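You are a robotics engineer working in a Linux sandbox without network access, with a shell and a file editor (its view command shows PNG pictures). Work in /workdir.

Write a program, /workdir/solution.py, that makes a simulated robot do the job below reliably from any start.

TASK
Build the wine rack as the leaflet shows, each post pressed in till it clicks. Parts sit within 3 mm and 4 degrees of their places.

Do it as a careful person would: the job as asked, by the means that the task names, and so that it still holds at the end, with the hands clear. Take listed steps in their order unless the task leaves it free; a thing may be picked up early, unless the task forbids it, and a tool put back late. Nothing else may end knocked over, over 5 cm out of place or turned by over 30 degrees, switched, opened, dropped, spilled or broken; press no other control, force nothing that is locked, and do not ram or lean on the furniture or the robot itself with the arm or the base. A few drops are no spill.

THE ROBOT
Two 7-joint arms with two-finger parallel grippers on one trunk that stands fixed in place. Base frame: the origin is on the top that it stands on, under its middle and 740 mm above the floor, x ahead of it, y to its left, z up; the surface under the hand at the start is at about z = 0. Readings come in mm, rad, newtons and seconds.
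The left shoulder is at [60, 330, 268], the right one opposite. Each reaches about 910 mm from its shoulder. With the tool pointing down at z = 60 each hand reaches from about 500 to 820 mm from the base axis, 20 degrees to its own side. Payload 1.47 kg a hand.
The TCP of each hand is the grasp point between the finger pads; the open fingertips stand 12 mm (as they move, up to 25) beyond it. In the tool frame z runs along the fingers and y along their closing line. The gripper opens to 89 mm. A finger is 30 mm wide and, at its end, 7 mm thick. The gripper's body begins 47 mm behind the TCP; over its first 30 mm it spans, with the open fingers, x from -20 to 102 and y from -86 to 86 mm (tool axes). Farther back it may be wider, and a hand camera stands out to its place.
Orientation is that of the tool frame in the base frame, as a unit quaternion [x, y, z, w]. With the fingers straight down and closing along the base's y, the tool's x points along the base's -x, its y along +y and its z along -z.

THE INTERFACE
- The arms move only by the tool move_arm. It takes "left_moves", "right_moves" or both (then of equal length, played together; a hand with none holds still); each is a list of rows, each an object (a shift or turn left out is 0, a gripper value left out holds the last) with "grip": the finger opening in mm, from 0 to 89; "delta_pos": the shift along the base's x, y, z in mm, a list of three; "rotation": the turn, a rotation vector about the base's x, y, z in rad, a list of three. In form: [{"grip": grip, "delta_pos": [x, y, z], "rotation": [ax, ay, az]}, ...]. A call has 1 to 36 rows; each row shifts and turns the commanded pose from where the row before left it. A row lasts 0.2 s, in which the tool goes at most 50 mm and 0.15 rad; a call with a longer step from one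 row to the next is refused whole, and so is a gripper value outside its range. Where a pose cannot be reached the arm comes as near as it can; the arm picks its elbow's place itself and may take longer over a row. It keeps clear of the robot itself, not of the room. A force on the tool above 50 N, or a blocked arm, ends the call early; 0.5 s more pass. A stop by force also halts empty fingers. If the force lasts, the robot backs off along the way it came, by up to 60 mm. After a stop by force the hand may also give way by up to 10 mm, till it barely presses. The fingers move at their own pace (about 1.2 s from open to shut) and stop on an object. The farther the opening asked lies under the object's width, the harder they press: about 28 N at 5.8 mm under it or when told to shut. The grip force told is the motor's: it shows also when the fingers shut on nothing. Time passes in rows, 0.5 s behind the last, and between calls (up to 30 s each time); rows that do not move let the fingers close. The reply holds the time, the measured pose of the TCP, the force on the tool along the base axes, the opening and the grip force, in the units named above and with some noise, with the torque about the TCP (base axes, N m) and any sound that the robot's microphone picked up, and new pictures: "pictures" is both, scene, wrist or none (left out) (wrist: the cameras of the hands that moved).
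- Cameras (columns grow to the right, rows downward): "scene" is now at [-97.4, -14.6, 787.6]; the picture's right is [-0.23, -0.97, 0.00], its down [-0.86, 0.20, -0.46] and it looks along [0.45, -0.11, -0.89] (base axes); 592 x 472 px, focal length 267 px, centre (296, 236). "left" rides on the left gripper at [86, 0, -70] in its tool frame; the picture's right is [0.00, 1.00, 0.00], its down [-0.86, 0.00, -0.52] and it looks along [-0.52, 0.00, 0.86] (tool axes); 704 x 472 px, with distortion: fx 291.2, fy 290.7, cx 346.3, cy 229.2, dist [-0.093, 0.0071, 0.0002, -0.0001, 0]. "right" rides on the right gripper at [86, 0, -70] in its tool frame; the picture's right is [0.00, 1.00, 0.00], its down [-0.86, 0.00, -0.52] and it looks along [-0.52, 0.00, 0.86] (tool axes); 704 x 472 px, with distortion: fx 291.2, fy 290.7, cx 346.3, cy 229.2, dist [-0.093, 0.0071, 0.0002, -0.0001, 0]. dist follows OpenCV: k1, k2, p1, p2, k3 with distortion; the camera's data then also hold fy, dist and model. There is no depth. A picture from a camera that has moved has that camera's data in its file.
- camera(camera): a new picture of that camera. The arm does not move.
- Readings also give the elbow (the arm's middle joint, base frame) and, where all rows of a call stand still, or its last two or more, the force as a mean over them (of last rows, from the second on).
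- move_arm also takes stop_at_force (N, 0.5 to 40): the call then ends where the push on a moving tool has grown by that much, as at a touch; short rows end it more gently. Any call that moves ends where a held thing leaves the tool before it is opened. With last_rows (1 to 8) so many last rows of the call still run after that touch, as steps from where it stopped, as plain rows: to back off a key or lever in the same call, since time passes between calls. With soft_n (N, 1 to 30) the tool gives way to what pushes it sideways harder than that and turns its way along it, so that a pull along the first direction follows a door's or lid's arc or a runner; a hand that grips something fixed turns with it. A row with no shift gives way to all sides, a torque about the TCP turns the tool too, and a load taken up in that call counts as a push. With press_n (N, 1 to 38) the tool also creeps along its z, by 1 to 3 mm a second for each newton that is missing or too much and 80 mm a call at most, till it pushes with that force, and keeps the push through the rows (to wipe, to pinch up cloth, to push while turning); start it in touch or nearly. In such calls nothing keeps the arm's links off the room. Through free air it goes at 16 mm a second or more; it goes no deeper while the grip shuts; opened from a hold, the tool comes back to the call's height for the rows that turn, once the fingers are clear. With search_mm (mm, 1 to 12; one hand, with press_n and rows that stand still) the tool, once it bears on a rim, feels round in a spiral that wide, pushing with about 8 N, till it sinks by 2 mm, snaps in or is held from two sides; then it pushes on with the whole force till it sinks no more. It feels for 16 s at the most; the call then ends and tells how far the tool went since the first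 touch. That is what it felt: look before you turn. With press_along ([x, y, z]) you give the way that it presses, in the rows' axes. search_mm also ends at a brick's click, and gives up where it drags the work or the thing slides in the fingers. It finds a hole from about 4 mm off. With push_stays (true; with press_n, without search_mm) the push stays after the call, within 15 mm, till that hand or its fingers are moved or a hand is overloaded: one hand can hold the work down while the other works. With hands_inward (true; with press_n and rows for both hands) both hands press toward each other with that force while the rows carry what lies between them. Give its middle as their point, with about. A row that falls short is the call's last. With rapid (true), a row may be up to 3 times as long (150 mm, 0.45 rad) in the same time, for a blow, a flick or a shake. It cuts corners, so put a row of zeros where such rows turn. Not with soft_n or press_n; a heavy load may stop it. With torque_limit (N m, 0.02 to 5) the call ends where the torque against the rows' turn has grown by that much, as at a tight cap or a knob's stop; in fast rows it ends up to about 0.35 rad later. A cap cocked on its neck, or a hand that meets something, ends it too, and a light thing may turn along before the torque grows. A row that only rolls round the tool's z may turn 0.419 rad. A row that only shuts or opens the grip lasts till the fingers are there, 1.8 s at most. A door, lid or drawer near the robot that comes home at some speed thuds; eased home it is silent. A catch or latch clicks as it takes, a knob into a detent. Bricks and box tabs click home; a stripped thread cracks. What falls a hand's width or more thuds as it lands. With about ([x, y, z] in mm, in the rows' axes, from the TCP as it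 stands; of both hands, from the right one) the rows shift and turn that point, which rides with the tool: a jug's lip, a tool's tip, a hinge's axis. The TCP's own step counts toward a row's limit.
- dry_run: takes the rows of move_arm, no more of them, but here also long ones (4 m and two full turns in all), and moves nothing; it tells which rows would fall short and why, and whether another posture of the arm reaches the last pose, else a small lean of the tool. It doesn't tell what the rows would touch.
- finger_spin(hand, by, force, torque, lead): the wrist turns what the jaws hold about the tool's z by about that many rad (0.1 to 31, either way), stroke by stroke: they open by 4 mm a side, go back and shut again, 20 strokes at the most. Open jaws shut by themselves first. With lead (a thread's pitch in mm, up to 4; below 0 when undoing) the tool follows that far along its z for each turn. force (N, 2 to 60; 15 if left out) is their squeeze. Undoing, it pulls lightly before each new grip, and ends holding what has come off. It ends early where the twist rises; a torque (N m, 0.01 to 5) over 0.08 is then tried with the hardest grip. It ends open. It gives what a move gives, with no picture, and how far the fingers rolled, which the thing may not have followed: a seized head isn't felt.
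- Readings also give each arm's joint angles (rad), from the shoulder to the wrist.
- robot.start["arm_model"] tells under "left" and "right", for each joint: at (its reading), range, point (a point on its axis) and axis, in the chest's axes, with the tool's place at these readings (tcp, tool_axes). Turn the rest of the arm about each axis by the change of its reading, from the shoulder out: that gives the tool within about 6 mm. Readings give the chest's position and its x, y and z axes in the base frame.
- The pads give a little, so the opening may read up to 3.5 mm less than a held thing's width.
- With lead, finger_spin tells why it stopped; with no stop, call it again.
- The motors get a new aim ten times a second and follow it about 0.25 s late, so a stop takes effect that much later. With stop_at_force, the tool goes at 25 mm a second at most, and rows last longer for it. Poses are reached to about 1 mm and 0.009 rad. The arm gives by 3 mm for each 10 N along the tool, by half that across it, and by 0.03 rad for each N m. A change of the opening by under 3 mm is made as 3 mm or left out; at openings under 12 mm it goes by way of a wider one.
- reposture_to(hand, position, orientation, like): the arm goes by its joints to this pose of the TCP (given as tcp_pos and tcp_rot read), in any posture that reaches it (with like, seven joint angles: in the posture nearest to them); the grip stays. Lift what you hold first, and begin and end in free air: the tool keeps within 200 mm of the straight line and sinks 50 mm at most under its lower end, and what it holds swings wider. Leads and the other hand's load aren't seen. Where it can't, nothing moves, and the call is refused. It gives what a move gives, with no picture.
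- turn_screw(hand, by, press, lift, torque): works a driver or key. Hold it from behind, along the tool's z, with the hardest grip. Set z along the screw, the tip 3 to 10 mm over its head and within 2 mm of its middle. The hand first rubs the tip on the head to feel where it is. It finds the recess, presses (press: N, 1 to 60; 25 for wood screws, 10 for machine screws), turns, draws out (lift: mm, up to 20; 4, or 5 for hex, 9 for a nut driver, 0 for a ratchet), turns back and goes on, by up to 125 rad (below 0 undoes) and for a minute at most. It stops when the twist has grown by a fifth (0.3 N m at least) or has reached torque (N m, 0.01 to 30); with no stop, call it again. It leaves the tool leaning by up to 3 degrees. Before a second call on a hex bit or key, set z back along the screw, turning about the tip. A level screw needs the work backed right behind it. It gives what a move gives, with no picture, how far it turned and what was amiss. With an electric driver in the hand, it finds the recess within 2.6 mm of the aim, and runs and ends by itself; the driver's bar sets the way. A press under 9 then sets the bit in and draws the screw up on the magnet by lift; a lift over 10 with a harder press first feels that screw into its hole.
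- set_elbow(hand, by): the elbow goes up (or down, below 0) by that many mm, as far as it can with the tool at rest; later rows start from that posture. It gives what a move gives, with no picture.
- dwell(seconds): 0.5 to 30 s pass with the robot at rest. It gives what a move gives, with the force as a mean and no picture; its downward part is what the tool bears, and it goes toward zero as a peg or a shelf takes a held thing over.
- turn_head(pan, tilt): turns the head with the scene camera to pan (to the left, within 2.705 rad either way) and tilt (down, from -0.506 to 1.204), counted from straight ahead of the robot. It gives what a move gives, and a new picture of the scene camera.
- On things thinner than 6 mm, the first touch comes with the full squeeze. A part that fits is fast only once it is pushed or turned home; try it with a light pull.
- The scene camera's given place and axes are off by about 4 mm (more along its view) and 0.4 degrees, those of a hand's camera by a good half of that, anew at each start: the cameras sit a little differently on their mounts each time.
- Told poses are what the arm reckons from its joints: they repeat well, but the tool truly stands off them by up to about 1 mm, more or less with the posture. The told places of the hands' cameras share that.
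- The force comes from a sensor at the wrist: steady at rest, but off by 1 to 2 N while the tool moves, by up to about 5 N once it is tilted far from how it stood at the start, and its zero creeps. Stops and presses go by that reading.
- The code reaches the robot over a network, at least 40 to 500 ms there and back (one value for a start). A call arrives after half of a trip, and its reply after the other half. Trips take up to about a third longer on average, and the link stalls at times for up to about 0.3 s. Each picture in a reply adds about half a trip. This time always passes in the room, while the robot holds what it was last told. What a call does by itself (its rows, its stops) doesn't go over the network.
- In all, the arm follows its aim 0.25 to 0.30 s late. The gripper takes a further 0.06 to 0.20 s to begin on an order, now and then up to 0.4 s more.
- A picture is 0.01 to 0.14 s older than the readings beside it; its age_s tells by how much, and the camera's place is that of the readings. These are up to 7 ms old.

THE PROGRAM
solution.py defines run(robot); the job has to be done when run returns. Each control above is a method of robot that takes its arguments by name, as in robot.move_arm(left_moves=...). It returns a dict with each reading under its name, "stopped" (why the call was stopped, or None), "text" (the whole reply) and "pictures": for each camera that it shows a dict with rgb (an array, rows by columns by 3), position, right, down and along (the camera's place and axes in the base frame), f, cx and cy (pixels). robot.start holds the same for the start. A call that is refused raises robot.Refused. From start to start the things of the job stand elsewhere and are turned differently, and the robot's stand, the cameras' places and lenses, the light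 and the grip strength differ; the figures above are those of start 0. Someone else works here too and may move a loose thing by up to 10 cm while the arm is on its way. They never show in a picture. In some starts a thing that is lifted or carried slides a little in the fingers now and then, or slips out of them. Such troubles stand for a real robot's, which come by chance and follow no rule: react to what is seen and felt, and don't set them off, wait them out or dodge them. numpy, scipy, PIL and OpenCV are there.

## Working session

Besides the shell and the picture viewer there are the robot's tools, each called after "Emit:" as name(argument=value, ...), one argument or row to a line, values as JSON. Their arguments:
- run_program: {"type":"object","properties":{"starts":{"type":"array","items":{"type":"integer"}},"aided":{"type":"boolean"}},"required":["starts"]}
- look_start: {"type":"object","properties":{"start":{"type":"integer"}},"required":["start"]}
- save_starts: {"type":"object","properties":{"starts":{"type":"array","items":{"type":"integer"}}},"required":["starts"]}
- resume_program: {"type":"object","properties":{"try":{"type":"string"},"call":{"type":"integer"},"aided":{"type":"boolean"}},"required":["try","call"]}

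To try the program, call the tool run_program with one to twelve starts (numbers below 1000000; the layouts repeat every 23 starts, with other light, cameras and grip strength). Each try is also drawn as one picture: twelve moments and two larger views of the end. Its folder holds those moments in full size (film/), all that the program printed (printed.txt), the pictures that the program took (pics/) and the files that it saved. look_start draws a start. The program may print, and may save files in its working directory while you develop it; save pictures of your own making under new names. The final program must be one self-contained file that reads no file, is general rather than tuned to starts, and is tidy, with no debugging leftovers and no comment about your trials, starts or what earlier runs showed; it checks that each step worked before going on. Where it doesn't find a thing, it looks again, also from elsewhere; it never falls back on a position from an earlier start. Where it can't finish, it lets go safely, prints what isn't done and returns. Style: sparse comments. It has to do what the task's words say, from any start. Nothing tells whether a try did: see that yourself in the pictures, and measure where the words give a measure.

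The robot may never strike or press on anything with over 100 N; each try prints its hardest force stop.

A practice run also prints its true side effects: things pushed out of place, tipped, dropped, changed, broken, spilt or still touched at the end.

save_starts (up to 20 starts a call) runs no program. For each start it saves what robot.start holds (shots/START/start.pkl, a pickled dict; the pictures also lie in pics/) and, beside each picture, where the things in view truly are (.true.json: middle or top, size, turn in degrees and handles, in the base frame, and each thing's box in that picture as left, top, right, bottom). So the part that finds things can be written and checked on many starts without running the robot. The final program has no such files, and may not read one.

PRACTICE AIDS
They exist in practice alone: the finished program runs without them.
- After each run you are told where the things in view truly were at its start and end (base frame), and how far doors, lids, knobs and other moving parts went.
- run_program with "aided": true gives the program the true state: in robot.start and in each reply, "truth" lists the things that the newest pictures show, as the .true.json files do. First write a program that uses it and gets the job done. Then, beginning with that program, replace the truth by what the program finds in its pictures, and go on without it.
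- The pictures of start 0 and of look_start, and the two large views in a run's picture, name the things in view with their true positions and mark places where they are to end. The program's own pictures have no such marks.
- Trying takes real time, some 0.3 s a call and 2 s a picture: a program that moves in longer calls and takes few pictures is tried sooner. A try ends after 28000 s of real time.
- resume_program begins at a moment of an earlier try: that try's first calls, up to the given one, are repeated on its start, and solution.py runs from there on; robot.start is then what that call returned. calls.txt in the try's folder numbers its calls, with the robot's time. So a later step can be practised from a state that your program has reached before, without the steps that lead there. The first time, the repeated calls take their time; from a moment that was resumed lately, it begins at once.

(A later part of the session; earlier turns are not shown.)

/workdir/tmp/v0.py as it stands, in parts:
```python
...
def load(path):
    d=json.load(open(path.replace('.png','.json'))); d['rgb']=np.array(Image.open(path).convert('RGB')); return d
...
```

Emit:
run_program(
  starts=[220,221,222,223,224,225,226,227,228,229,230,231],
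)

```text
start 220: the program ran to its end; ended at 823 s after 555 calls; force stops 0; side effects: none; picture: runs/038_start220/film.png
truly, at the start (base frame, mm): wine rack base middle [426.0, -10.0, 18.0], turned 84.0 degrees; neck rail middle [240.0, 445.0, 18.0], turned 36.0 degrees; bottle rail middle [343.0, -215.0, 18.0], turned -12.0 degrees; neck rail middle [439.0, 223.0, 18.0], turned 152.0 degrees; bottle rail middle [332.0, -298.0, 18.0], turned 4.0 degrees; neck rail middle [194.0, 32.0, 18.0], turned -50.0 degrees; bottle rail middle [357.0, -353.0, 18.0], turned -5.0 degrees; top bar middle [454.0, 464.0, 16.0], turned -112.0 degrees; top bar middle [327.0, -570.0, 11.0], turned 121.0 degrees; rack post middle [245.0, 335.0, 51.0], turned -90.0 degrees; rack post middle [310.0, 335.0, 51.0], turned -90.0 degrees; rack post middle [245.0, -415.0, 51.0], turned -90.0 degrees; rack post middle [310.0, -415.0, 51.0], turned -90.0 degrees; rack post middle [375.0, 335.0, 51.0], turned -90.0 degrees; rack post middle [440.0, 335.0, 51.0], turned -90.0 degrees; rack post middle [375.0, -415.0, 51.0], turned -90.0 degrees
truly, at the end (base frame, mm): wine rack base middle [425.0, -14.0, 18.0], turned 86.0 degrees; neck rail middle [490.0, -17.0, 142.0], turned 86.0 degrees; bottle rail middle [360.0, -10.0, 40.0], turned 86.0 degrees; neck rail middle [490.0, -18.0, 40.0], turned 86.0 degrees; bottle rail middle [360.0, -9.0, 142.0], turned 86.0 degrees; neck rail middle [490.0, -18.0, 244.0], turned -94.0 degrees; bottle rail middle [361.0, -9.0, 244.0], turned 86.0 degrees; top bar middle [432.0, 97.0, 264.0], turned -94.0 degrees; top bar middle [418.0, -123.0, 264.0], turned 86.0 degrees; rack post middle [368.0, 101.0, 193.0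], turned -114.0 degrees; rack post middle [368.0, 100.0, 91.0], turned -140.0 degrees; rack post middle [497.0, 92.0, 193.0], turned -122.0 degrees; rack post middle [353.0, -119.0, 193.0], turned -31.0 degrees; rack post middle [483.0, -128.0, 91.0], turned -135.0 degrees; rack post middle [497.0, 92.0, 91.0], turned -111.0 degrees; rack post middle [483.0, -127.0, 193.0], turned 73.0 degrees
The wine rack is built.

start 221: the program ran to its end; ended at 1251 s after 690 calls; force stops 0; side effects: none; picture: runs/038_start221/film.png
truly, at the start (base frame, mm): wine rack base middle [339.0, 108.0, 18.0], turned -87.0 degrees; neck rail middle [138.0, 80.0, 18.0], turned -95.0 degrees; bottle rail middle [335.0, -65.0, 18.0], turned 1.0 degrees; neck rail middle [269.0, 344.0, 18.0], turned 23.0 degrees; bottle rail middle [520.0, -190.0, 18.0], turned 89.0 degrees; neck rail middle [341.0, 640.0, 18.0], turned 4.0 degrees; bottle rail middle [88.0, -168.0, 18.0], turned -153.0 degrees; top bar middle [343.0, 545.0, 20.0], turned -90.0 degrees; top bar middle [360.0, -435.0, 16.0], turned 48.0 degrees; rack post middle [245.0, 485.0, 51.0], turned -90.0 degrees; rack post middle [310.0, 485.0, 51.0], turned -90.0 degrees; rack post middle [245.0, -265.0, 51.0], turned -90.0 degrees; rack post middle [310.0, -265.0, 51.0], turned -90.0 degrees; rack post middle [375.0, 485.0, 51.0], turned -90.0 degrees; rack post middle [440.0, 485.0, 51.0], turned -90.0 degrees; rack post middle [375.0, -265.0, 51.0], turned -90.0 degrees
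truly, at the end (base frame, mm): wine rack base middle [337.0, 104.0, 18.0], turned -86.0 degrees; neck rail middle [402.0, 109.0, 40.0], turned -86.0 degrees; bottle rail middle [272.0, 100.0, 40.0], turned 94.0 degrees; neck rail middle [402.0, 110.0, 142.0], turned 94.0 degrees; bottle rail middle [272.0, 101.0, 142.0], turned 94.0 degrees; neck rail middle [401.0, 109.0, 244.0], turned -86.0 degrees; bottle rail middle [272.0, 100.0, 244.0], turned 94.0 degrees; top bar middle [345.0, -5.0, 264.0], turned 94.0 degrees; top bar middle [328.0, 214.0, 264.0], turned 94.0 degrees; rack post middle [264.0, 210.0, 193.0], turned -174.0 degrees; rack post middle [410.0, 0.0, 193.0], turned -159.0 degrees; rack post middle [264.0, 210.0, 91.0], turned -28.0 degrees; rack post middle [393.0, 219.0, 193.0], turned -88.0 degrees; rack post middle [280.0, -9.0, 193.0], turned -170.0 degrees; rack post middle [280.0, -10.0, 91.0], turned -26.0 degrees; rack post middle [410.0, 0.0, 91.0], turned -45.0 degrees
The wine rack is built.

start 222: the program ran to its end; ended at 836 s after 539 calls; force stops 0; side effects: none; picture: runs/038_start222/film.png
truly, at the start (base frame, mm): wine rack base middle [347.0, 173.0, 18.0], turned 96.0 degrees; neck rail middle [145.0, 117.0, 18.0], turned -84.0 degrees; bottle rail middle [277.0, -52.0, 18.0], turned 3.0 degrees; neck rail middle [346.0, 375.0, 18.0], turned 1.0 degrees; bottle rail middle [253.0, -418.0, 18.0], turned -174.0 degrees; neck rail middle [279.0, 417.0, 18.0], turned 0.0 degrees; bottle rail middle [308.0, -149.0, 18.0], turned 178.0 degrees; top bar middle [385.0, 564.0, 20.0], turned 81.0 degrees; top bar middle [292.0, -325.0, 20.0], turned -90.0 degrees; rack post middle [195.0,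 485.0, 51.0], turned -90.0 degrees; rack post middle [260.0, 485.0, 51.0], turned -90.0 degrees; rack post middle [195.0, -265.0, 51.0], turned -90.0 degrees; rack post middle [260.0, -265.0, 51.0], turned -90.0 degrees; rack post middle [325.0, 485.0, 51.0], turned -90.0 degrees; rack post middle [390.0, 485.0, 51.0], turned -90.0 degrees; rack post middle [325.0, -265.0, 51.0], turned -90.0 degrees
truly, at the end (base frame, mm): wine rack base middle [347.0, 173.0, 18.0], turned 96.0 degrees; neck rail middle [411.0, 181.0, 40.0], turned -84.0 degrees; bottle rail middle [282.0, 167.0, 40.0], turned -84.0 degrees; neck rail middle [411.0, 181.0, 142.0], turned -84.0 degrees; bottle rail middle [282.0, 167.0, 142.0], turned -84.0 degrees; neck rail middle [411.0, 182.0, 244.0], turned -84.0 degrees; bottle rail middle [282.0, 168.0, 244.0], turned -84.0 degrees; top bar middle [358.0, 65.0, 264.0], turned -84.0 degrees; top bar middle [335.0, 284.0, 264.0], turned -84.0 degrees; rack post middle [294.0, 58.0, 193.0], turned -178.0 degrees; rack post middle [270.0, 276.0, 193.0], turned -31.0 degrees; rack post middle [423.0, 71.0, 91.0], turned -139.0 degrees; rack post middle [294.0, 58.0, 91.0], turned -150.0 degrees; rack post middle [270.0, 276.0, 91.0], turned -36.0 degrees; rack post middle [399.0, 291.0, 193.0], turned -40.0 degrees
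The wine rack is built.

start 223: the program ran to its end; ended at 642 s after 439 calls; force stops 0; side effects: none; picture: runs/038_start223/film.png
truly, at the start (base frame, mm): wine rack base middle [347.0, 60.0, 18.0], turned 110.0 degrees; neck rail middle [348.0, 256.0, 18.0], turned 1.0 degrees; bottle rail middle [350.0, -135.0, 18.0], turned 0.0 degrees; neck rail middle [398.0, 311.0, 18.0], turned -3.0 degrees; bottle rail middle [167.0, -190.0, 18.0], turned 0.0 degrees; neck rail middle [347.0, 368.0, 18.0], turned -6.0 degrees; bottle rail middle [327.0, -255.0, 18.0], turned -1.0 degrees; top bar middle [326.0, 588.0, 16.0], turned 82.0 degrees; top bar middle [314.0, -462.0, 16.0], turned -78.0 degrees; rack post middle [245.0, 435.0, 51.0], turned -90.0 degrees; rack post middle [310.0, 435.0, 51.0], turned -90.0 degrees; rack post middle [245.0, -315.0, 51.0], turned -90.0 degrees; rack post middle [310.0, -315.0, 51.0], turned -90.0 degrees; rack post middle [375.0, 435.0, 51.0], turned -90.0 degrees; rack post middle [440.0, 435.0, 51.0], turned -90.0 degrees; rack post middle [375.0, -315.0, 51.0], turned -90.0 degrees
truly, at the end (base frame, mm): wine rack base middle [345.0, 61.0, 18.0], turned 109.0 degrees; neck rail middle [407.0, 81.0, 40.0], turned -71.0 degrees; bottle rail middle [283.0, 40.0, 40.0], turned -71.0 degrees; neck rail middle [407.0, 82.0, 142.0], turned -71.0 degrees; bottle rail middle [283.0, 39.0, 142.0], turned -71.0 degrees; neck rail middle [407.0, 81.0, 244.0], turned -71.0 degrees; bottle rail middle [284.0, 39.0, 244.0], turned 109.0 degrees; top bar middle [382.0, -44.0, 264.0], turned -71.0 degrees; top bar middle [309.0, 164.0, 264.0], turned 109.0 degrees; rack post middle [248.0, 143.0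, 193.0], turned -157.0 degrees; rack post middle [248.0, 144.0, 91.0], turned -147.0 degrees; rack post middle [443.0, -22.0, 193.0], turned -51.0 degrees; rack post middle [371.0, 185.0, 91.0], turned -43.0 degrees; rack post middle [319.0, -65.0, 193.0], turned -112.0 degrees; rack post middle [371.0, 186.0, 193.0], turned -132.0 degrees; rack post middle [319.0, -65.0, 91.0], turned -43.0 degrees
The wine rack is built.

start 224: the program ran to its end; ended at 610 s after 434 calls; force stops 0; side effects: none; picture: runs/038_start224/film.png
truly, at the start (base frame, mm): wine rack base middle [290.0, 167.0, 18.0], turned -76.0 degrees; neck rail middle [356.0, 354.0, 18.0], turned 2.0 degrees; bottle rail middle [572.0, 206.0, 18.0], turned 142.0 degrees; neck rail middle [299.0, 459.0, 18.0], turned 1.0 degrees; bottle rail middle [382.0, -89.0, 18.0], turned 11.0 degrees; neck rail middle [324.0, 660.0, 18.0], turned 6.0 degrees; bottle rail middle [390.0, -361.0, 18.0], turned -23.0 degrees; top bar middle [358.0, 416.0, 16.0], turned 92.0 degrees; top bar middle [92.0, -107.0, 16.0], turned 174.0 degrees; rack post middle [245.0, 535.0, 51.0], turned -90.0 degrees; rack post middle [310.0, 535.0, 51.0], turned -90.0 degrees; rack post middle [245.0, -215.0, 51.0], turned -90.0 degrees; rack post middle [310.0, -215.0, 51.0], turned -90.0 degrees; rack post middle [375.0, 535.0, 51.0], turned -90.0 degrees; rack post middle [440.0, 535.0, 51.0], turned -90.0 degrees; rack post middle [375.0, -215.0, 51.0], turned -90.0 degrees
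truly, at the end (base frame, mm): wine rack base middle [288.0, 168.0, 18.0], turned -77.0 degrees; neck rail middle [351.0, 183.0, 40.0], turned -77.0 degrees; bottle rail middle [224.0, 154.0, 40.0], turned 103.0 degrees; neck rail middle [351.0, 183.0, 142.0], turned -78.0 degrees; bottle rail middle [224.0, 154.0, 142.0], turned 103.0 degrees; neck rail middle [351.0, 183.0, 244.0], turned -78.0 degrees; bottle rail middle [224.0, 155.0, 244.0], turned 103.0 degrees; top bar middle [311.0, 62.0, 264.0], turned 102.0 degrees; top bar middle [263.0, 277.0, 264.0], turned -77.0 degrees; rack post middle [249.0, 47.0, 91.0], turned 154.0 degrees; rack post middle [327.0, 290.0, 91.0], turned -145.0 degrees; rack post middle [200.0, 262.0, 193.0], turned -35.0 degrees; rack post middle [328.0, 290.0, 193.0], turned -18.0 degrees; rack post middle [375.0, 75.0, 91.0], turned -142.0 degrees; rack post middle [200.0, 261.0, 91.0], turned -139.0 degrees; rack post middle [248.0, 47.0, 193.0], turned -83.0 degrees
The wine rack is built.

start 225: the program ran to its end; ended at 905 s after 559 calls; force stops 0; side effects: none; picture: runs/038_start225/film.png
truly, at the start (base frame, mm): wine rack base middle [299.0, -133.0, 18.0], turned -178.0 degrees; neck rail middle [561.0, 232.0, 18.0], turned 68.0 degrees; bottle rail middle [289.0, -310.0, 18.0], turned 177.0 degrees; neck rail middle [306.0, 156.0, 18.0], turned -9.0 degrees; bottle rail middle [355.0, -373.0, 18.0], turned -178.0 degrees; neck rail middle [212.0, 74.0, 18.0], turned 9.0 degrees; bottle rail middle [144.0, -460.0, 18.0], turned -173.0 degrees; top bar middle [552.0, 29.0, 16.0], turned -54.0 degrees; top bar middle [229.0, -654.0, 16.0], turned 116.0 degrees; rack post middle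 [245.0, 235.0, 51.0], turned -90.0 degrees; rack post middle [310.0, 235.0, 51.0], turned -90.0 degrees; rack post middle [245.0, -515.0, 51.0], turned -90.0 degrees; rack post middle [310.0, -515.0, 51.0], turned -90.0 degrees; rack post middle [375.0, 235.0, 51.0], turned -90.0 degrees; rack post middle [440.0, 235.0, 51.0], turned -90.0 degrees; rack post middle [375.0, -515.0, 51.0], turned -90.0 degrees
truly, at the end (base frame, mm): wine rack base middle [297.0, -135.0, 18.0], turned -177.0 degrees; neck rail middle [300.0, -200.0, 40.0], turned 3.0 degrees; bottle rail middle [293.0, -70.0, 142.0], turned -177.0 degrees; neck rail middle [300.0, -201.0, 142.0], turned 3.0 degrees; bottle rail middle [293.0, -71.0, 40.0], turned -177.0 degrees; neck rail middle [300.0, -201.0, 244.0], turned -177.0 degrees; bottle rail middle [292.0, -71.0, 244.0], turned -177.0 degrees; top bar middle [186.0, -141.0, 264.0], turned 4.0 degrees; top bar middle [406.0, -130.0, 264.0], turned -176.0 degrees; rack post middle [410.0, -195.0, 193.0], turned -151.0 degrees; rack post middle [190.0, -205.0, 91.0], turned -167.0 degrees; rack post middle [183.0, -76.0, 91.0], turned -1.0 degrees; rack post middle [183.0, -76.0, 193.0], turned 10.0 degrees; rack post middle [410.0, -195.0, 91.0], turned -134.0 degrees; rack post middle [402.0, -65.0, 193.0], turned -159.0 degrees; rack post middle [190.0, -206.0, 193.0], turned -22.0 degrees
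The wine rack is built.

start 226: the program ran to its end; ended at 702 s after 435 calls; force stops 0; side effects: none; picture: runs/038_start226/film.png
truly, at the start (base frame, mm): wine rack base middle [309.0, 63.0, 18.0], turned 174.0 degrees; neck rail middle [511.0, 229.0, 18.0], turned -1.0 degrees; bottle rail middle [301.0, -96.0, 18.0], turned 12.0 degrees; neck rail middle [194.0, 231.0, 18.0], turned -2.0 degrees; bottle rail middle [199.0, -195.0, 18.0], turned 0.0 degrees; neck rail middle [400.0, 338.0, 18.0], turned 21.0 degrees; bottle rail middle [295.0, -242.0, 18.0], turned 0.0 degrees; top bar middle [293.0, 495.0, 20.0], turned -90.0 degrees; top bar middle [280.0, -458.0, 18.0], turned 147.0 degrees; rack post middle [195.0, 435.0, 51.0], turned -90.0 degrees; rack post middle [260.0, 435.0, 51.0], turned -90.0 degrees; rack post middle [195.0, -315.0, 51.0], turned -90.0 degrees; rack post middle [260.0, -315.0, 51.0], turned -90.0 degrees; rack post middle [325.0, 435.0, 51.0], turned -90.0 degrees; rack post middle [390.0, 435.0, 51.0], turned -90.0 degrees; rack post middle [325.0, -315.0, 51.0], turned -90.0 degrees
truly, at the end (base frame, mm): wine rack base middle [310.0, 63.0, 18.0], turned 174.0 degrees; neck rail middle [316.0, 128.0, 142.0], turned -6.0 degrees; bottle rail middle [303.0, -2.0, 40.0], turned -6.0 degrees; neck rail middle [316.0, 128.0, 40.0], turned -6.0 degrees; bottle rail middle [303.0, -2.0, 142.0], turned -6.0 degrees; neck rail middle [317.0, 128.0, 244.0], turned -6.0 degrees; bottle rail middle [303.0, -1.0, 244.0], turned -6.0 degrees; top bar middle [201.0, 75.0, 264.0], turned 174.0 degrees; top bar middle [419.0, 52.0, 264.0], turned 173.0 degrees; rack post middle [194.0, 9.0, 193.0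], turned -180.0 degrees; rack post middle [207.0, 138.0, 193.0], turned -121.0 degrees; rack post middle [412.0, -13.0, 193.0], turned -108.0 degrees; rack post middle [207.0, 139.0, 91.0], turned -67.0 degrees; rack post middle [193.0, 10.0, 91.0], turned -179.0 degrees; rack post middle [426.0, 117.0, 193.0], turned -113.0 degrees; rack post middle [412.0, -13.0, 91.0], turned -11.0 degrees
The wine rack is built.

start 227: the program ran to its end; ended at 701 s after 458 calls; force stops 0; side effects: none; picture: runs/038_start227/film.png
truly, at the start (base frame, mm): wine rack base middle [293.0, -19.0, 18.0], turned -38.0 degrees; neck rail middle [532.0, 110.0, 18.0], turned 92.0 degrees; bottle rail middle [360.0, -222.0, 18.0], turned 0.0 degrees; neck rail middle [232.0, 224.0, 18.0], turned -1.0 degrees; bottle rail middle [334.0, -275.0, 18.0], turned 6.0 degrees; neck rail middle [374.0, 279.0, 18.0], turned 0.0 degrees; bottle rail middle [292.0, -340.0, 18.0], turned 5.0 degrees; top bar middle [343.0, 395.0, 20.0], turned -90.0 degrees; top bar middle [278.0, -578.0, 16.0], turned 76.0 degrees; rack post middle [245.0, 335.0, 51.0], turned -90.0 degrees; rack post middle [310.0, 335.0, 51.0], turned -90.0 degrees; rack post middle [310.0, -415.0, 51.0], turned -90.0 degrees; rack post middle [375.0, 335.0, 51.0], turned -90.0 degrees; rack post middle [440.0, 335.0, 51.0], turned -90.0 degrees; rack post middle [375.0, -415.0, 51.0], turned -90.0 degrees; rack post middle [440.0, -415.0, 51.0], turned -90.0 degrees
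truly, at the end (base frame, mm): wine rack base middle [293.0, -19.0, 18.0], turned -38.0 degrees; neck rail middle [334.0, 32.0, 142.0], turned 142.0 degrees; bottle rail middle [254.0, -71.0, 40.0], turned -38.0 degrees; neck rail middle [333.0, 32.0, 40.0], turned -38.0 degrees; bottle rail middle [253.0, -71.0, 142.0], turned -38.0 degrees; neck rail middle [334.0, 31.0, 244.0], turned -38.0 degrees; bottle rail middle [253.0, -71.0, 244.0], turned 142.0 degrees; top bar middle [206.0, 48.0, 264.0], turned 142.0 degrees; top bar middle [380.0, -87.0, 264.0], turned 142.0 degrees; rack post middle [167.0, -3.0, 91.0], turned -147.0 degrees; rack post middle [246.0, 100.0, 91.0], turned -177.0 degrees; rack post middle [166.0, -3.0, 193.0], turned -3.0 degrees; rack post middle [247.0, 99.0, 193.0], turned -12.0 degrees; rack post middle [420.0, -35.0, 91.0], turned -138.0 degrees; rack post middle [341.0, -138.0, 91.0], turned -146.0 degrees; rack post middle [340.0, -138.0, 193.0], turned -33.0 degrees
The wine rack is built.

start 228: the program ran to its end; ended at 775 s after 497 calls; force stops 0; side effects: none; picture: runs/038_start228/film.png
truly, at the start (base frame, mm): wine rack base middle [390.0, -133.0, 18.0], turned 66.0 degrees; neck rail middle [350.0, 55.0, 18.0], turned 0.0 degrees; bottle rail middle [515.0, -453.0, 18.0], turned 94.0 degrees; neck rail middle [126.0, 64.0, 18.0], turned 80.0 degrees; bottle rail middle [285.0, -415.0, 18.0], turned -15.0 degrees; neck rail middle [358.0, 171.0, 18.0], turned 1.0 degrees; bottle rail middle [327.0, -660.0, 18.0], turned 9.0 degrees; top bar middle [368.0, 110.0, 16.0], turned 77.0 degrees; top bar middle [342.0, -575.0, 20.0], turned -90.0 degrees; rack post middle [245.0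, 235.0, 51.0], turned -90.0 degrees; rack post middle [310.0, 235.0, 51.0], turned -90.0 degrees; rack post middle [245.0, -515.0, 51.0], turned -90.0 degrees; rack post middle [310.0, -515.0, 51.0], turned -90.0 degrees; rack post middle [375.0, 235.0, 51.0], turned -90.0 degrees; rack post middle [440.0, 235.0, 51.0], turned -90.0 degrees; rack post middle [375.0, -515.0, 51.0], turned -90.0 degrees
truly, at the end (base frame, mm): wine rack base middle [388.0, -135.0, 18.0], turned 67.0 degrees; neck rail middle [447.0, -161.0, 40.0], turned -113.0 degrees; bottle rail middle [328.0, -109.0, 40.0], turned -114.0 degrees; neck rail middle [448.0, -161.0, 142.0], turned 67.0 degrees; bottle rail middle [329.0, -109.0, 142.0], turned 66.0 degrees; neck rail middle [448.0, -161.0, 244.0], turned -113.0 degrees; bottle rail middle [329.0, -109.0, 244.0], turned 66.0 degrees; top bar middle [345.0, -236.0, 264.0], turned 66.0 degrees; top bar middle [433.0, -34.0, 264.0], turned 67.0 degrees; rack post middle [404.0, -262.0, 91.0], turned -162.0 degrees; rack post middle [372.0, -8.0, 91.0], turned -110.0 degrees; rack post middle [373.0, -8.0, 193.0], turned 6.0 degrees; rack post middle [492.0, -60.0, 193.0], turned -14.0 degrees; rack post middle [284.0, -210.0, 91.0], turned -136.0 degrees; rack post middle [285.0, -210.0, 193.0], turned -31.0 degrees; rack post middle [404.0, -262.0, 193.0], turned -38.0 degrees
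The wine rack is built.

start 229: the program ran to its end; ended at 646 s after 433 calls; force stops 0; side effects: none; picture: runs/038_start229/film.png
truly, at the start (base frame, mm): wine rack base middle [246.0, 50.0, 18.0], turned -139.0 degrees; neck rail middle [178.0, 351.0, 18.0], turned -94.0 degrees; bottle rail middle [444.0, 52.0, 18.0], turned 86.0 degrees; neck rail middle [467.0, 256.0, 18.0], turned 0.0 degrees; bottle rail middle [351.0, -150.0, 18.0], turned -1.0 degrees; neck rail middle [560.0, 491.0, 18.0], turned -113.0 degrees; bottle rail middle [317.0, -214.0, 18.0], turned -1.0 degrees; top bar middle [227.0, 633.0, 16.0], turned 112.0 degrees; top bar middle [493.0, -319.0, 16.0], turned -9.0 degrees; rack post middle [245.0, 485.0, 51.0], turned -90.0 degrees; rack post middle [310.0, 485.0, 51.0], turned -90.0 degrees; rack post middle [245.0, -265.0, 51.0], turned -90.0 degrees; rack post middle [310.0, -265.0, 51.0], turned -90.0 degrees; rack post middle [375.0, 485.0, 51.0], turned -90.0 degrees; rack post middle [440.0, 485.0, 51.0], turned -90.0 degrees; rack post middle [375.0, -265.0, 51.0], turned -90.0 degrees
truly, at the end (base frame, mm): wine rack base middle [246.0, 52.0, 18.0], turned -139.0 degrees; neck rail middle [290.0, 3.0, 142.0], turned -139.0 degrees; bottle rail middle [203.0, 100.0, 40.0], turned 41.0 degrees; neck rail middle [290.0, 3.0, 40.0], turned 41.0 degrees; bottle rail middle [204.0, 100.0, 142.0], turned 42.0 degrees; neck rail middle [290.0, 3.0, 244.0], turned -138.0 degrees; bottle rail middle [203.0, 101.0, 244.0], turned 42.0 degrees; top bar middle [164.0, -21.0, 264.0], turned 41.0 degrees; top bar middle [328.0, 125.0, 264.0], turned 41.0 degrees; rack post middle [286.0, 173.0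, 91.0], turned 164.0 degrees; rack post middle [207.0, -70.0, 193.0], turned 162.0 degrees; rack post middle [372.0, 76.0, 91.0], turned -50.0 degrees; rack post middle [121.0, 28.0, 91.0], turned -107.0 degrees; rack post middle [121.0, 27.0, 193.0], turned 173.0 degrees; rack post middle [372.0, 76.0, 193.0], turned -135.0 degrees; rack post middle [207.0, -69.0, 91.0], turned -112.0 degrees
The wine rack is built.

start 230: the program ran to its end; ended at 726 s after 487 calls; force stops 0; side effects: none; picture: runs/038_start230/film.png
truly, at the start (base frame, mm): wine rack base middle [338.0, -184.0, 18.0], turned 58.0 degrees; neck rail middle [314.0, 33.0, 18.0], turned -2.0 degrees; bottle rail middle [301.0, -393.0, 18.0], turned -1.0 degrees; neck rail middle [92.0, 71.0, 18.0], turned -97.0 degrees; bottle rail middle [182.0, -448.0, 18.0], turned 4.0 degrees; neck rail middle [495.0, 118.0, 18.0], turned -3.0 degrees; bottle rail middle [328.0, -506.0, 18.0], turned 3.0 degrees; top bar middle [279.0, 330.0, 11.0], turned -41.0 degrees; top bar middle [294.0, -710.0, 16.0], turned 132.0 degrees; rack post middle [195.0, 185.0, 51.0], turned -90.0 degrees; rack post middle [260.0, 185.0, 51.0], turned -90.0 degrees; rack post middle [195.0, -565.0, 51.0], turned -90.0 degrees; rack post middle [260.0, -565.0, 51.0], turned -90.0 degrees; rack post middle [325.0, 185.0, 51.0], turned -90.0 degrees; rack post middle [390.0, 185.0, 51.0], turned -90.0 degrees; rack post middle [325.0, -565.0, 51.0], turned -90.0 degrees
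truly, at the end (base frame, mm): wine rack base middle [336.0, -189.0, 18.0], turned 58.0 degrees; neck rail middle [392.0, -223.0, 40.0], turned -122.0 degrees; bottle rail middle [281.0, -154.0, 40.0], turned 58.0 degrees; neck rail middle [392.0, -223.0, 142.0], turned 58.0 degrees; bottle rail middle [282.0, -154.0, 142.0], turned 58.0 degrees; neck rail middle [392.0, -223.0, 244.0], turned 58.0 degrees; bottle rail middle [282.0, -153.0, 244.0], turned 58.0 degrees; top bar middle [395.0, -94.0, 264.0], turned 58.0 degrees; top bar middle [279.0, -281.0, 264.0], turned -122.0 degrees; rack post middle [450.0, -130.0, 193.0], turned -156.0 degrees; rack post middle [340.0, -61.0, 193.0], turned -121.0 degrees; rack post middle [223.0, -247.0, 193.0], turned -3.0 degrees; rack post middle [334.0, -316.0, 193.0], turned -28.0 degrees; rack post middle [450.0, -130.0, 91.0], turned -96.0 degrees; rack post middle [223.0, -247.0, 91.0], turned 179.0 degrees; rack post middle [340.0, -61.0, 91.0], turned 32.0 degrees
The wine rack is built.

start 231: the program ran to its end; ended at 805 s after 487 calls; force stops 0; side effects: none; picture: runs/038_start231/film.png
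truly, at the start (base frame, mm): wine rack base middle [234.0, 81.0, 18.0], turned 93.0 degrees; neck rail middle [414.0, 74.0, 18.0], turned -115.0 degrees; bottle rail middle [242.0, -114.0, 18.0], turned 179.0 degrees; neck rail middle [356.0, 272.0, 18.0], turned -8.0 degrees; bottle rail middle [273.0, -181.0, 18.0], turned -1.0 degrees; neck rail middle [302.0, 379.0, 18.0], turned 3.0 degrees; bottle rail middle [329.0, -254.0, 18.0], turned 5.0 degrees; top bar middle [261.0, 521.0, 19.0], turned -58.0 degrees; top bar middle [370.0, -478.0, 16.0], turned 52.0 degrees; rack post middle [245.0, 435.0, 51.0], turned -90.0 degrees; rack post middle [310.0, 435.0, 51.0], turned -90.0 degrees; rack post middle [245.0, -315.0, 51.0], turned -90.0 degrees; rack post middle [310.0, -315.0, 51.0], turned -90.0 degrees; rack post middle [375.0, 435.0, 51.0], turned -90.0 degrees; rack post middle [440.0, 435.0, 51.0], turned -90.0 degrees; rack post middle [375.0, -315.0, 51.0], turned -90.0 degrees
truly, at the end (base frame, mm): wine rack base middle [236.0, 69.0, 18.0], turned 90.0 degrees; neck rail middle [301.0, 70.0, 40.0], turned -90.0 degrees; bottle rail middle [171.0, 70.0, 40.0], turned -90.0 degrees; neck rail middle [302.0, 70.0, 142.0], turned 90.0 degrees; bottle rail middle [171.0, 70.0, 142.0], turned 90.0 degrees; neck rail middle [302.0, 70.0, 244.0], turned -90.0 degrees; bottle rail middle [171.0, 71.0, 244.0], turned 90.0 degrees; top bar middle [237.0, -39.0, 264.0], turned -90.0 degrees; top bar middle [237.0, 181.0, 264.0], turned -90.0 degrees; rack post middle [302.0, 180.0, 193.0], turned -143.0 degrees; rack post middle [301.0, 180.0, 91.0], turned -147.0 degrees; rack post middle [171.0, -40.0, 193.0], turned -111.0 degrees; rack post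 middle [302.0, -40.0, 193.0], turned -55.0 degrees; rack post middle [301.0, -40.0, 91.0], turned 111.0 degrees; rack post middle [171.0, -40.0, 91.0], turned 180.0 degrees; rack post middle [171.0, 180.0, 91.0], turned -91.0 degrees
The wine rack is built.
```

```bash
cd /workdir && cp solution.py tmp/solution_final_038.py && cat > tmp/meas.py <<'EOF'
import sys,numpy as np
for line in sys.stdin:
    if not line.strip(): continue
    s,rest=line.split(':'); P=[list(map(float,p.split())) for p in rest.split(';')]
    bx,by,_,a=P[0]; c,si=np.cos(np.radians(a)),np.sin(np.radians(a)); worst=0; wa=0; sides=[]
    for k,p in enumerate(P[1:]):
        dx,dy=p[0]-bx,p[1]-by; u,v=c*dx+si*dy,-si*dx+c*dy
        if k<6: w=(0,65,(40,142,244)); sides.append(int(np.sign(v))*(1 if k%2 else -1))
        elif k<8: w=(110,0,(264,))
        else: w=(110,65,(91,193))
        worst=max(worst,np.linalg.norm([abs(u)-w[0],abs(v)-w[1],min(abs(p[2]-z) for z in w[2])]))
        if k<8: wa=max(wa,abs((p[3]-a+90)%180-90))
    print(s,'parts',len(P)-1,'worst %.1f mm %.0f deg'%(worst,wa),'sides ok' if len(set(sides))==1 else 'SIDES')
EOF
python tmp/meas.py <<'EOF'
220:425 -14 18 86;490 -17 142 86;360 -10 40 86;490 -18 40 86;360 -9 142 86;490 -18 244 -94;361 -9 244 86;432 97 264 -94;418 -123 264 86;368 101 193;368 100 91;497 92 193;353 -119 193;483 -128 91;497 92 91;483 -127 193
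221:337 104 18 -86;402 109 40 -86;272 100 40 94;402 110 142 94;272 101 142 94;401 109 244 -86;272 100 244 94;345 -5 264 94;328 214 264 94;264 210 193;410 0 193;264 210 91;393 219 193;280 -9 193;280 -10 91;410 0 91
222:347 173 18 96;411 181 40 -84;282 167 40 -84;411 181 142 -84;282 167 142 -84;411 182 244 -84;282 168 244 -84;358 65 264 -84;335 284 264 -84;294 58 193;270 276 193;423 71 91;294 58 91;270 276 91;399 291 193
223:345 61 18 109;407 81 40 -71;283 40 40 -71;407 82 142 -71;283 39 142 -71;407 81 244 -71;284 39 244 109;382 -44 264 -71;309 164 264 109;248 143 193;248 144 91;443 -22 193;371 185 91;319 -65 193;371 186 193;319 -65 91
224:288 168 18 -77;351 183 40 -77;224 154 40 103;351 183 142 -78;224 154 142 103;351 183 244 -78;224 155 244 103;311 62 264 102;263 277 264 -77;249 47 91;327 290 91;200 262 193;328 290 193;375 75 91;200 261 91;248 47 193
225:297 -135 18 -177;300 -200 40 3;293 -70 142 -177;300 -201 142 3;293 -71 40 -177;300 -201 244 -177;292 -71 244 -177;186 -141 264 4;406 -130 264 -176;410 -195 193;190 -205 91;183 -76 91;183 -76 193;410 -195 91;402 -65 193;190 -206 193
226:310 63 18 174;316 128 142 -6;303 -2 40 -6;316 128 40 -6;303 -2 142 -6;317 128 244 -6;303 -1 244 -6;201 75 264 174;419 52 264 173;194 9 193;207 138 193;412 -13 193;207 139 91;193 10 91;426 117 193;412 -13 91
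227:293 -19 18 -38;334 32 142 142;254 -71 40 -38;333 32 40 -38;253 -71 142 -38;334 31 244 -38;253 -71 244 142;206 48 264 142;380 -87 264 142;167 -3 91;246 100 91;166 -3 193;247 99 193;420 -35 91;341 -138 91;340 -138 193
228:388 -135 18 67;447 -161 40 -113;328 -109 40 -114;448 -161 142 67;329 -109 142 66;448 -161 244 -113;329 -109 244 66;345 -236 264 66;433 -34 264 67;404 -262 91;372 -8 91;373 -8 193;492 -60 193;284 -210 91;285 -210 193;404 -262 193
229:246 52 18 -139;290 3 142 -139;203 100 40 41;290 3 40 41;204 100 142 42;290 3 244 -138;203 101 244 42;164 -21 264 41;328 125 264 41;286 173 91;207 -70 193;372 76 91;121 28 91;121 27 193;372 76 193;207 -69 91
230:336 -189 18 58;392 -223 40 -122;281 -154 40 58;392 -223 142 58;282 -154 142 58;392 -223 244 58;282 -153 244 58;395 -94 264 58;279 -281 264 -122;450 -130 193;340 -61 193;223 -247 193;334 -316 193;450 -130 91;223 -247 91;340 -61 91
231:236 69 18 90;301 70 40 -90;171 70 40 -90;302 70 142 90;171 70 142 90;302 70 244 -90;171 71 244 90;237 -39 264 -90;237 181 264 -90;302 180 193;301 180 91;171 -40 193;302 -40 193;301 -40 91;171 -40 91;171 180 91
EOF
sed -n '100,106p' runs/038_start221/calls.txt | cut -c1-250; grep -c . runs/038_start221/calls.txt; grep -i -E "snap|thud|left the tool" runs/038_start221/calls.txt | head -5 | cut -c1-250
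```

```text
220 parts 15 worst 1.5 mm 0 deg sides ok
221 parts 15 worst 1.5 mm 0 deg sides ok
222 parts 14 worst 2.3 mm 0 deg sides ok
223 parts 15 worst 1.5 mm 0 deg sides ok
224 parts 15 worst 2.1 mm 1 deg sides ok
225 parts 15 worst 1.8 mm 1 deg sides ok
226 parts 15 worst 1.2 mm 1 deg sides ok
227 parts 15 worst 1.6 mm 0 deg sides ok
228 parts 15 worst 2.0 mm 1 deg sides ok
229 parts 15 worst 2.0 mm 1 deg sides ok
230 parts 15 worst 1.9 mm 0 deg sides ok
231 parts 15 worst 2.2 mm 0 deg sides ok
100 188.6 s camera
101 189.9 s move_arm
102 192.7 s move_arm
103 195.4 s move_arm
104 196.7 s move_arm
105 198.4 s move_arm
106 200.1 s move_arm
688
```

View /workdir/runs/038_start221/film.png

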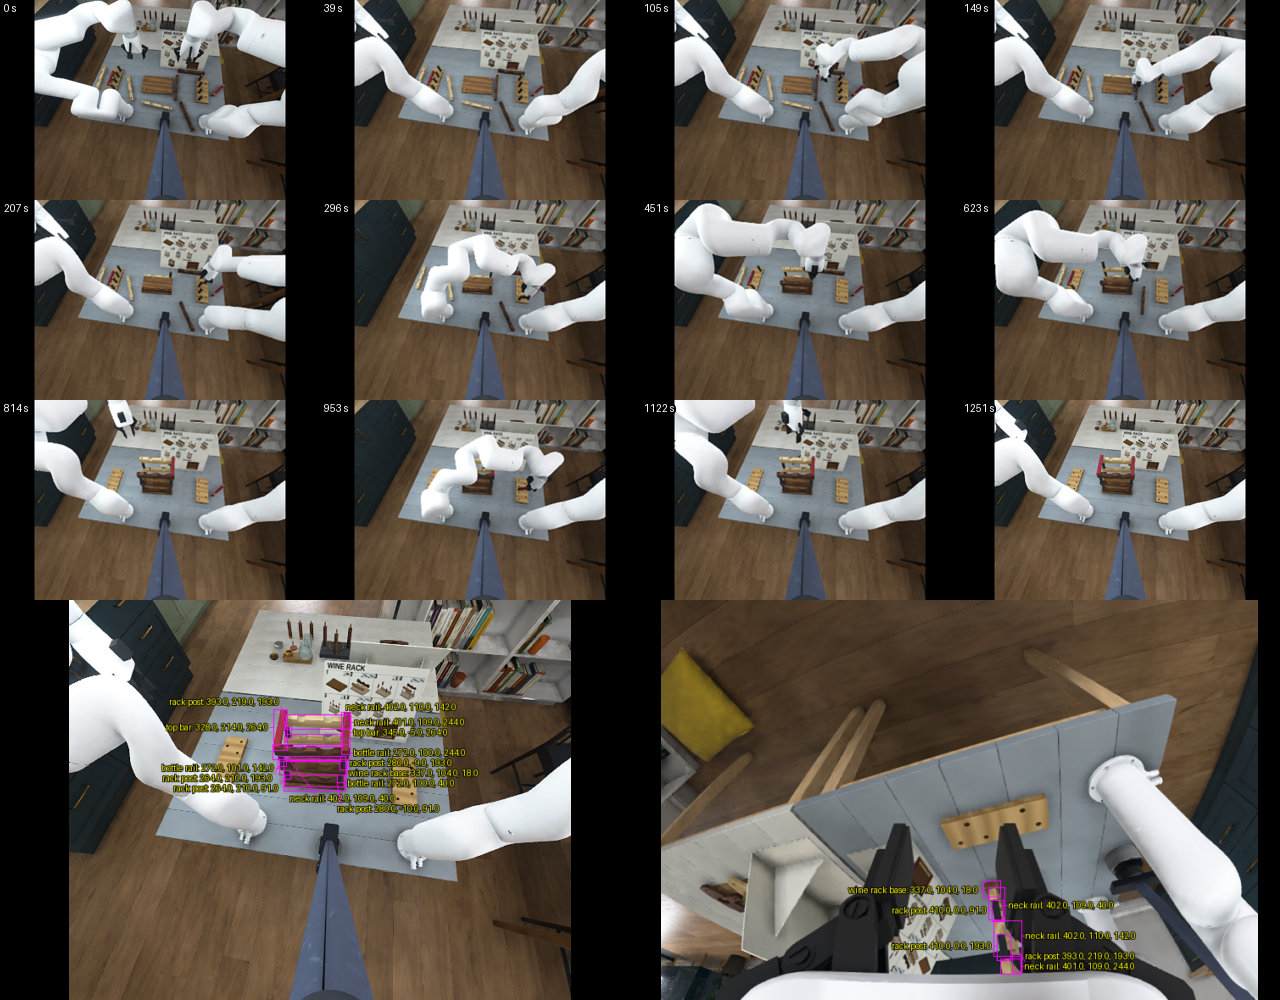

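```bash
cd /workdir && python - <<'EOF'
import json,glob,os
d='runs/038_start221'
T={int(l.split()[0]):float(l.split()[1]) for l in open(d+'/calls.txt') if l[0].isdigit()}
fs=sorted(glob.glob(d+'/pics/*.json'),key=lambda p:int(os.path.basename(p).split('_')[0]))
print(list(json.load(open(fs[-1])).keys()))
for f in fs:
    n=int(os.path.basename(f).split('_')[0]); j=json.load(open(f))
    if T.get(n,0)>760: print(os.path.basename(f)[:-5],T.get(n),[round(x) for x in j['position']],end=' | ')
EOF
cat tmp/mont.py; grep -v -E "move_arm$|camera$|reposture_to$" runs/038_start221/calls.txt | head
```

```text
['position', 'right', 'down', 'along', 'f', 'cx', 'cy', 'fy', 'dist', 'model', 'age_s']
458_left 769.6 [406, 25, 418] | 463_left 777.5 [280, -131, 211] | 465_left 781.0 [281, -130, 138] | 470_left 790.2 [281, -131, 210] | 474_left 798.8 [269, 162, 386] | 476_left 802.4 [267, 162, 350] | 482_left 821.5 [269, 164, 416] | 487_left 827.7 [230, 545, 226] | 489_left 831.4 [231, 546, 136] | 495_left 842.3 [227, 545, 225] | 499_left 851.7 [461, 3, 421] | 501_left 856.0 [460, 3, 385] | 510_left 876.2 [458, -1, 447] | 533_right 942.1 [452, -519, 189] | 535_right 944.6 [452, -518, 113] | 540_right 952.8 [452, -518, 188] | 543_right 957.8 [366, -305, 409] | 554_left 973.5 [387, -141, 400] | 560_left 984.7 [224, 60, 470] | 562_left 989.7 [288, -4, 470] | 564_left 993.1 [446, 58, 470] | 566_left 997.0 [383, 217, 470] | 572_right 1006.3 [234, -40, 469] | 575_right 1013.1 [396, -217, 339] | 577_right 1015.4 [453, -135, 469] | 579_right 1018.6 [391, 22, 469] | 585_left 1034.9 [310, -376, 229] | 587_left 1038.8 [310, -372, 139] | 594_left 1052.2 [309, -375, 228] | 598_left 1068.7 [415, 219, 439] | 600_left 1070.1 [414, 220, 400] | 606_left 1079.5 [414, 220, 438] | 608_left 1081.6 [410, 218,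 410] | 621_left 1122.3 [486, 364, 209] | 626_left 1131.7 [271, 420, 340] | 629_left 1135.2 [454, 236, 340] | 631_left 1149.1 [509, 317, 470] | 633_left 1150.6 [454, 494, 339] | 637_left 1156.8 [511, 370, 216] | 639_left 1160.1 [511, 368, 126] | 643_left 1168.4 [271, 428, 339] | 646_left 1174.5 [453, 244, 340] | 648_left 1178.5 [510, 326, 470] | 650_left 1181.7 [448, 484, 469] | 655_left 1191.4 [457, 424, 211] | 657_left 1195.8 [457, 426, 129] | 662_left 1201.0 [457, 422, 212] | 668_left 1213.0 [225, 60, 469] | 670_left 1215.8 [288, -4, 470] | 672_left 1220.2 [446, 58, 469] | 674_left 1223.8 [383, 216, 469] | 679_left 1233.3 [445, 106, 470] | 681_left 1236.7 [508, 42, 469] | 683_left 1241.0 [684, 97, 340] | 685_left 1244.4 [611, 281, 340] | import sys
from PIL import Image, ImageDraw
import os
def mont(files,out,cols=2,scale=1.0,rot=True):
    ims=[]
    for f in files:
        im=Image.open(f).convert('RGB')
        if rot and ('left' in os.path.basename(f) or 'right' in os.path.basename(f)): im=im.rotate(180)
        im=im.resize((int(im.width*scale),int(im.height*scale)),Image.LANCZOS)
        ImageDraw.Draw(im).text((3,3),os.path.basename(f),fill=(255,255,0))
        ims.append(im)
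    w=max(i.width for i in ims);h=max(i.height for i in ims)
    rows=(len(ims)+cols-1)//cols
    M=Image.new('RGB',(w*min(cols,len(ims)),h*rows))
    for k,im in enumerate(ims): M.paste(im,((k%cols)*w,(k//cols)*h))
    M.save(out)
if __name__=='__main__':
    mont(sys.argv[3:],'/workdir/tmp/m.png',int(sys.argv[1]),float(sys.argv[2]))
```

```bash
cd /workdir/runs/038_start221/pics && python /workdir/tmp/mont.py 4 0.55 540_right.png 543_right.png 554_left.png 575_right.png 587_left.png 594_left.png 598_left.png 600_left.png 606_left.png 608_left.png 621_left.png 637_left.png 639_left.png 655_left.png 662_left.png 674_left.png; sed -n '540,690p' ../calls.txt | awk '{printf "%s:%s:%s ", $1,$2,substr($4,1,3)}'
```

```text
540:952.8:mov 541:953.1:cam 542:955.1:rep 543:957.8:rep 544:959.1:mov 545:959.5:cam 546:961.1:mov 547:961.5:cam 548:962.9:mov 549:965.9:mov 550:967.6:mov 551:969.3:rep 552:970.8:mov 553:971.1:cam 554:973.5:mov 555:973.8:cam 556:976.0:mov 557:979.1:mov 558:980.8:mov 559:982.7:rep 560:984.7:rep 561:986.4:mov 562:989.7:mov 563:991.4:mov 564:993.1:mov 565:995.5:mov 566:997.0:rep 567:998.1:mov 568:998.5:cam 569:1000.4:mov 570:1002.1:mov 571:1005.9:rep 572:1006.3:cam 573:1009.6:rep 574:1012.7:rep 575:1013.1:cam 576:1015.1:rep 577:1015.4:cam 578:1018.3:rep 579:1018.6:cam 580:1028.9:mov 581:1031.2:rep 582:1032.3:mov 583:1032.6:cam 584:1034.6:mov 585:1034.9:cam 586:1036.9:mov 587:1038.8:mov 588:1042.8:rep 589:1043.2:cam 590:1046.5:rep 591:1049.5:rep 592:1049.9:cam 593:1051.9:rep 594:1052.2:cam 595:1055.2:rep 596:1055.6:cam 597:1066.1:mov 598:1068.7:rep 599:1069.8:mov 600:1070.1:cam 601:1072.0:mov 602:1072.4:cam 603:1074.6:mov 604:1076.3:mov 605:1077.8:mov 606:1079.5:mov 607:1079.9:cam 608:1081.6:rep 609:1083.5:rep 610:1085.2:mov 611:1087.5:mov 612:1090.6:rep 613:1090.9:cam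 614:1093.1:rep 615:1093.4:cam 616:1096.3:rep 617:1096.6:cam 618:1099.8:rep 619:1100.2:cam 620:1118.9:mov 621:1122.3:rep 622:1125.7:rep 623:1126.1:cam 624:1128.3:rep 625:1128.6:cam 626:1131.7:rep 627:1132.0:cam 628:1134.9:rep 629:1135.2:cam 630:1146.6:mov 631:1149.1:rep 632:1150.2:mov 633:1150.6:cam 634:1152.5:mov 635:1152.8:cam 636:1154.8:mov 637:1156.8:mov 638:1158.2:mov 639:1160.1:mov 640:1160.5:cam 641:1163.3:rep 642:1166.1:rep 643:1168.4:mov 644:1168.8:cam 645:1170.7:mov 646:1174.5:rep 647:1175.6:mov 648:1178.5:mov 649:1180.2:mov 650:1181.7:mov 651:1183.4:mov 652:1186.3:rep 653:1189.5:rep 654:1189.8:cam 655:1191.4:rep 656:1193.7:rep 657:1195.8:rep 658:1197.2:mov 659:1197.6:cam 660:1199.2:mov 661:1199.6:cam 662:1201.0:mov 663:1204.0:mov 664:1206.9:mov 665:1208.2:mov 666:1209.7:mov 667:1211.2:mov 668:1213.0:mov 669:1213.4:cam 670:1215.8:rep 671:1217.7:rep 672:1220.2:rep 673:1222.1:mov 674:1223.8:mov 675:1226.3:mov 676:1228.6:mov 677:1229.9:mov 678:1231.4:mov 679:1233.3:mov 680:1235.0:rep 681:1236.7:mov 682:1238.4:mov 683:1241.0:mov 684:1243.1:mov 685:1244.4:mov 686:1245.9:mov 687:1247.8:mov 688:1251.1:rep 
```

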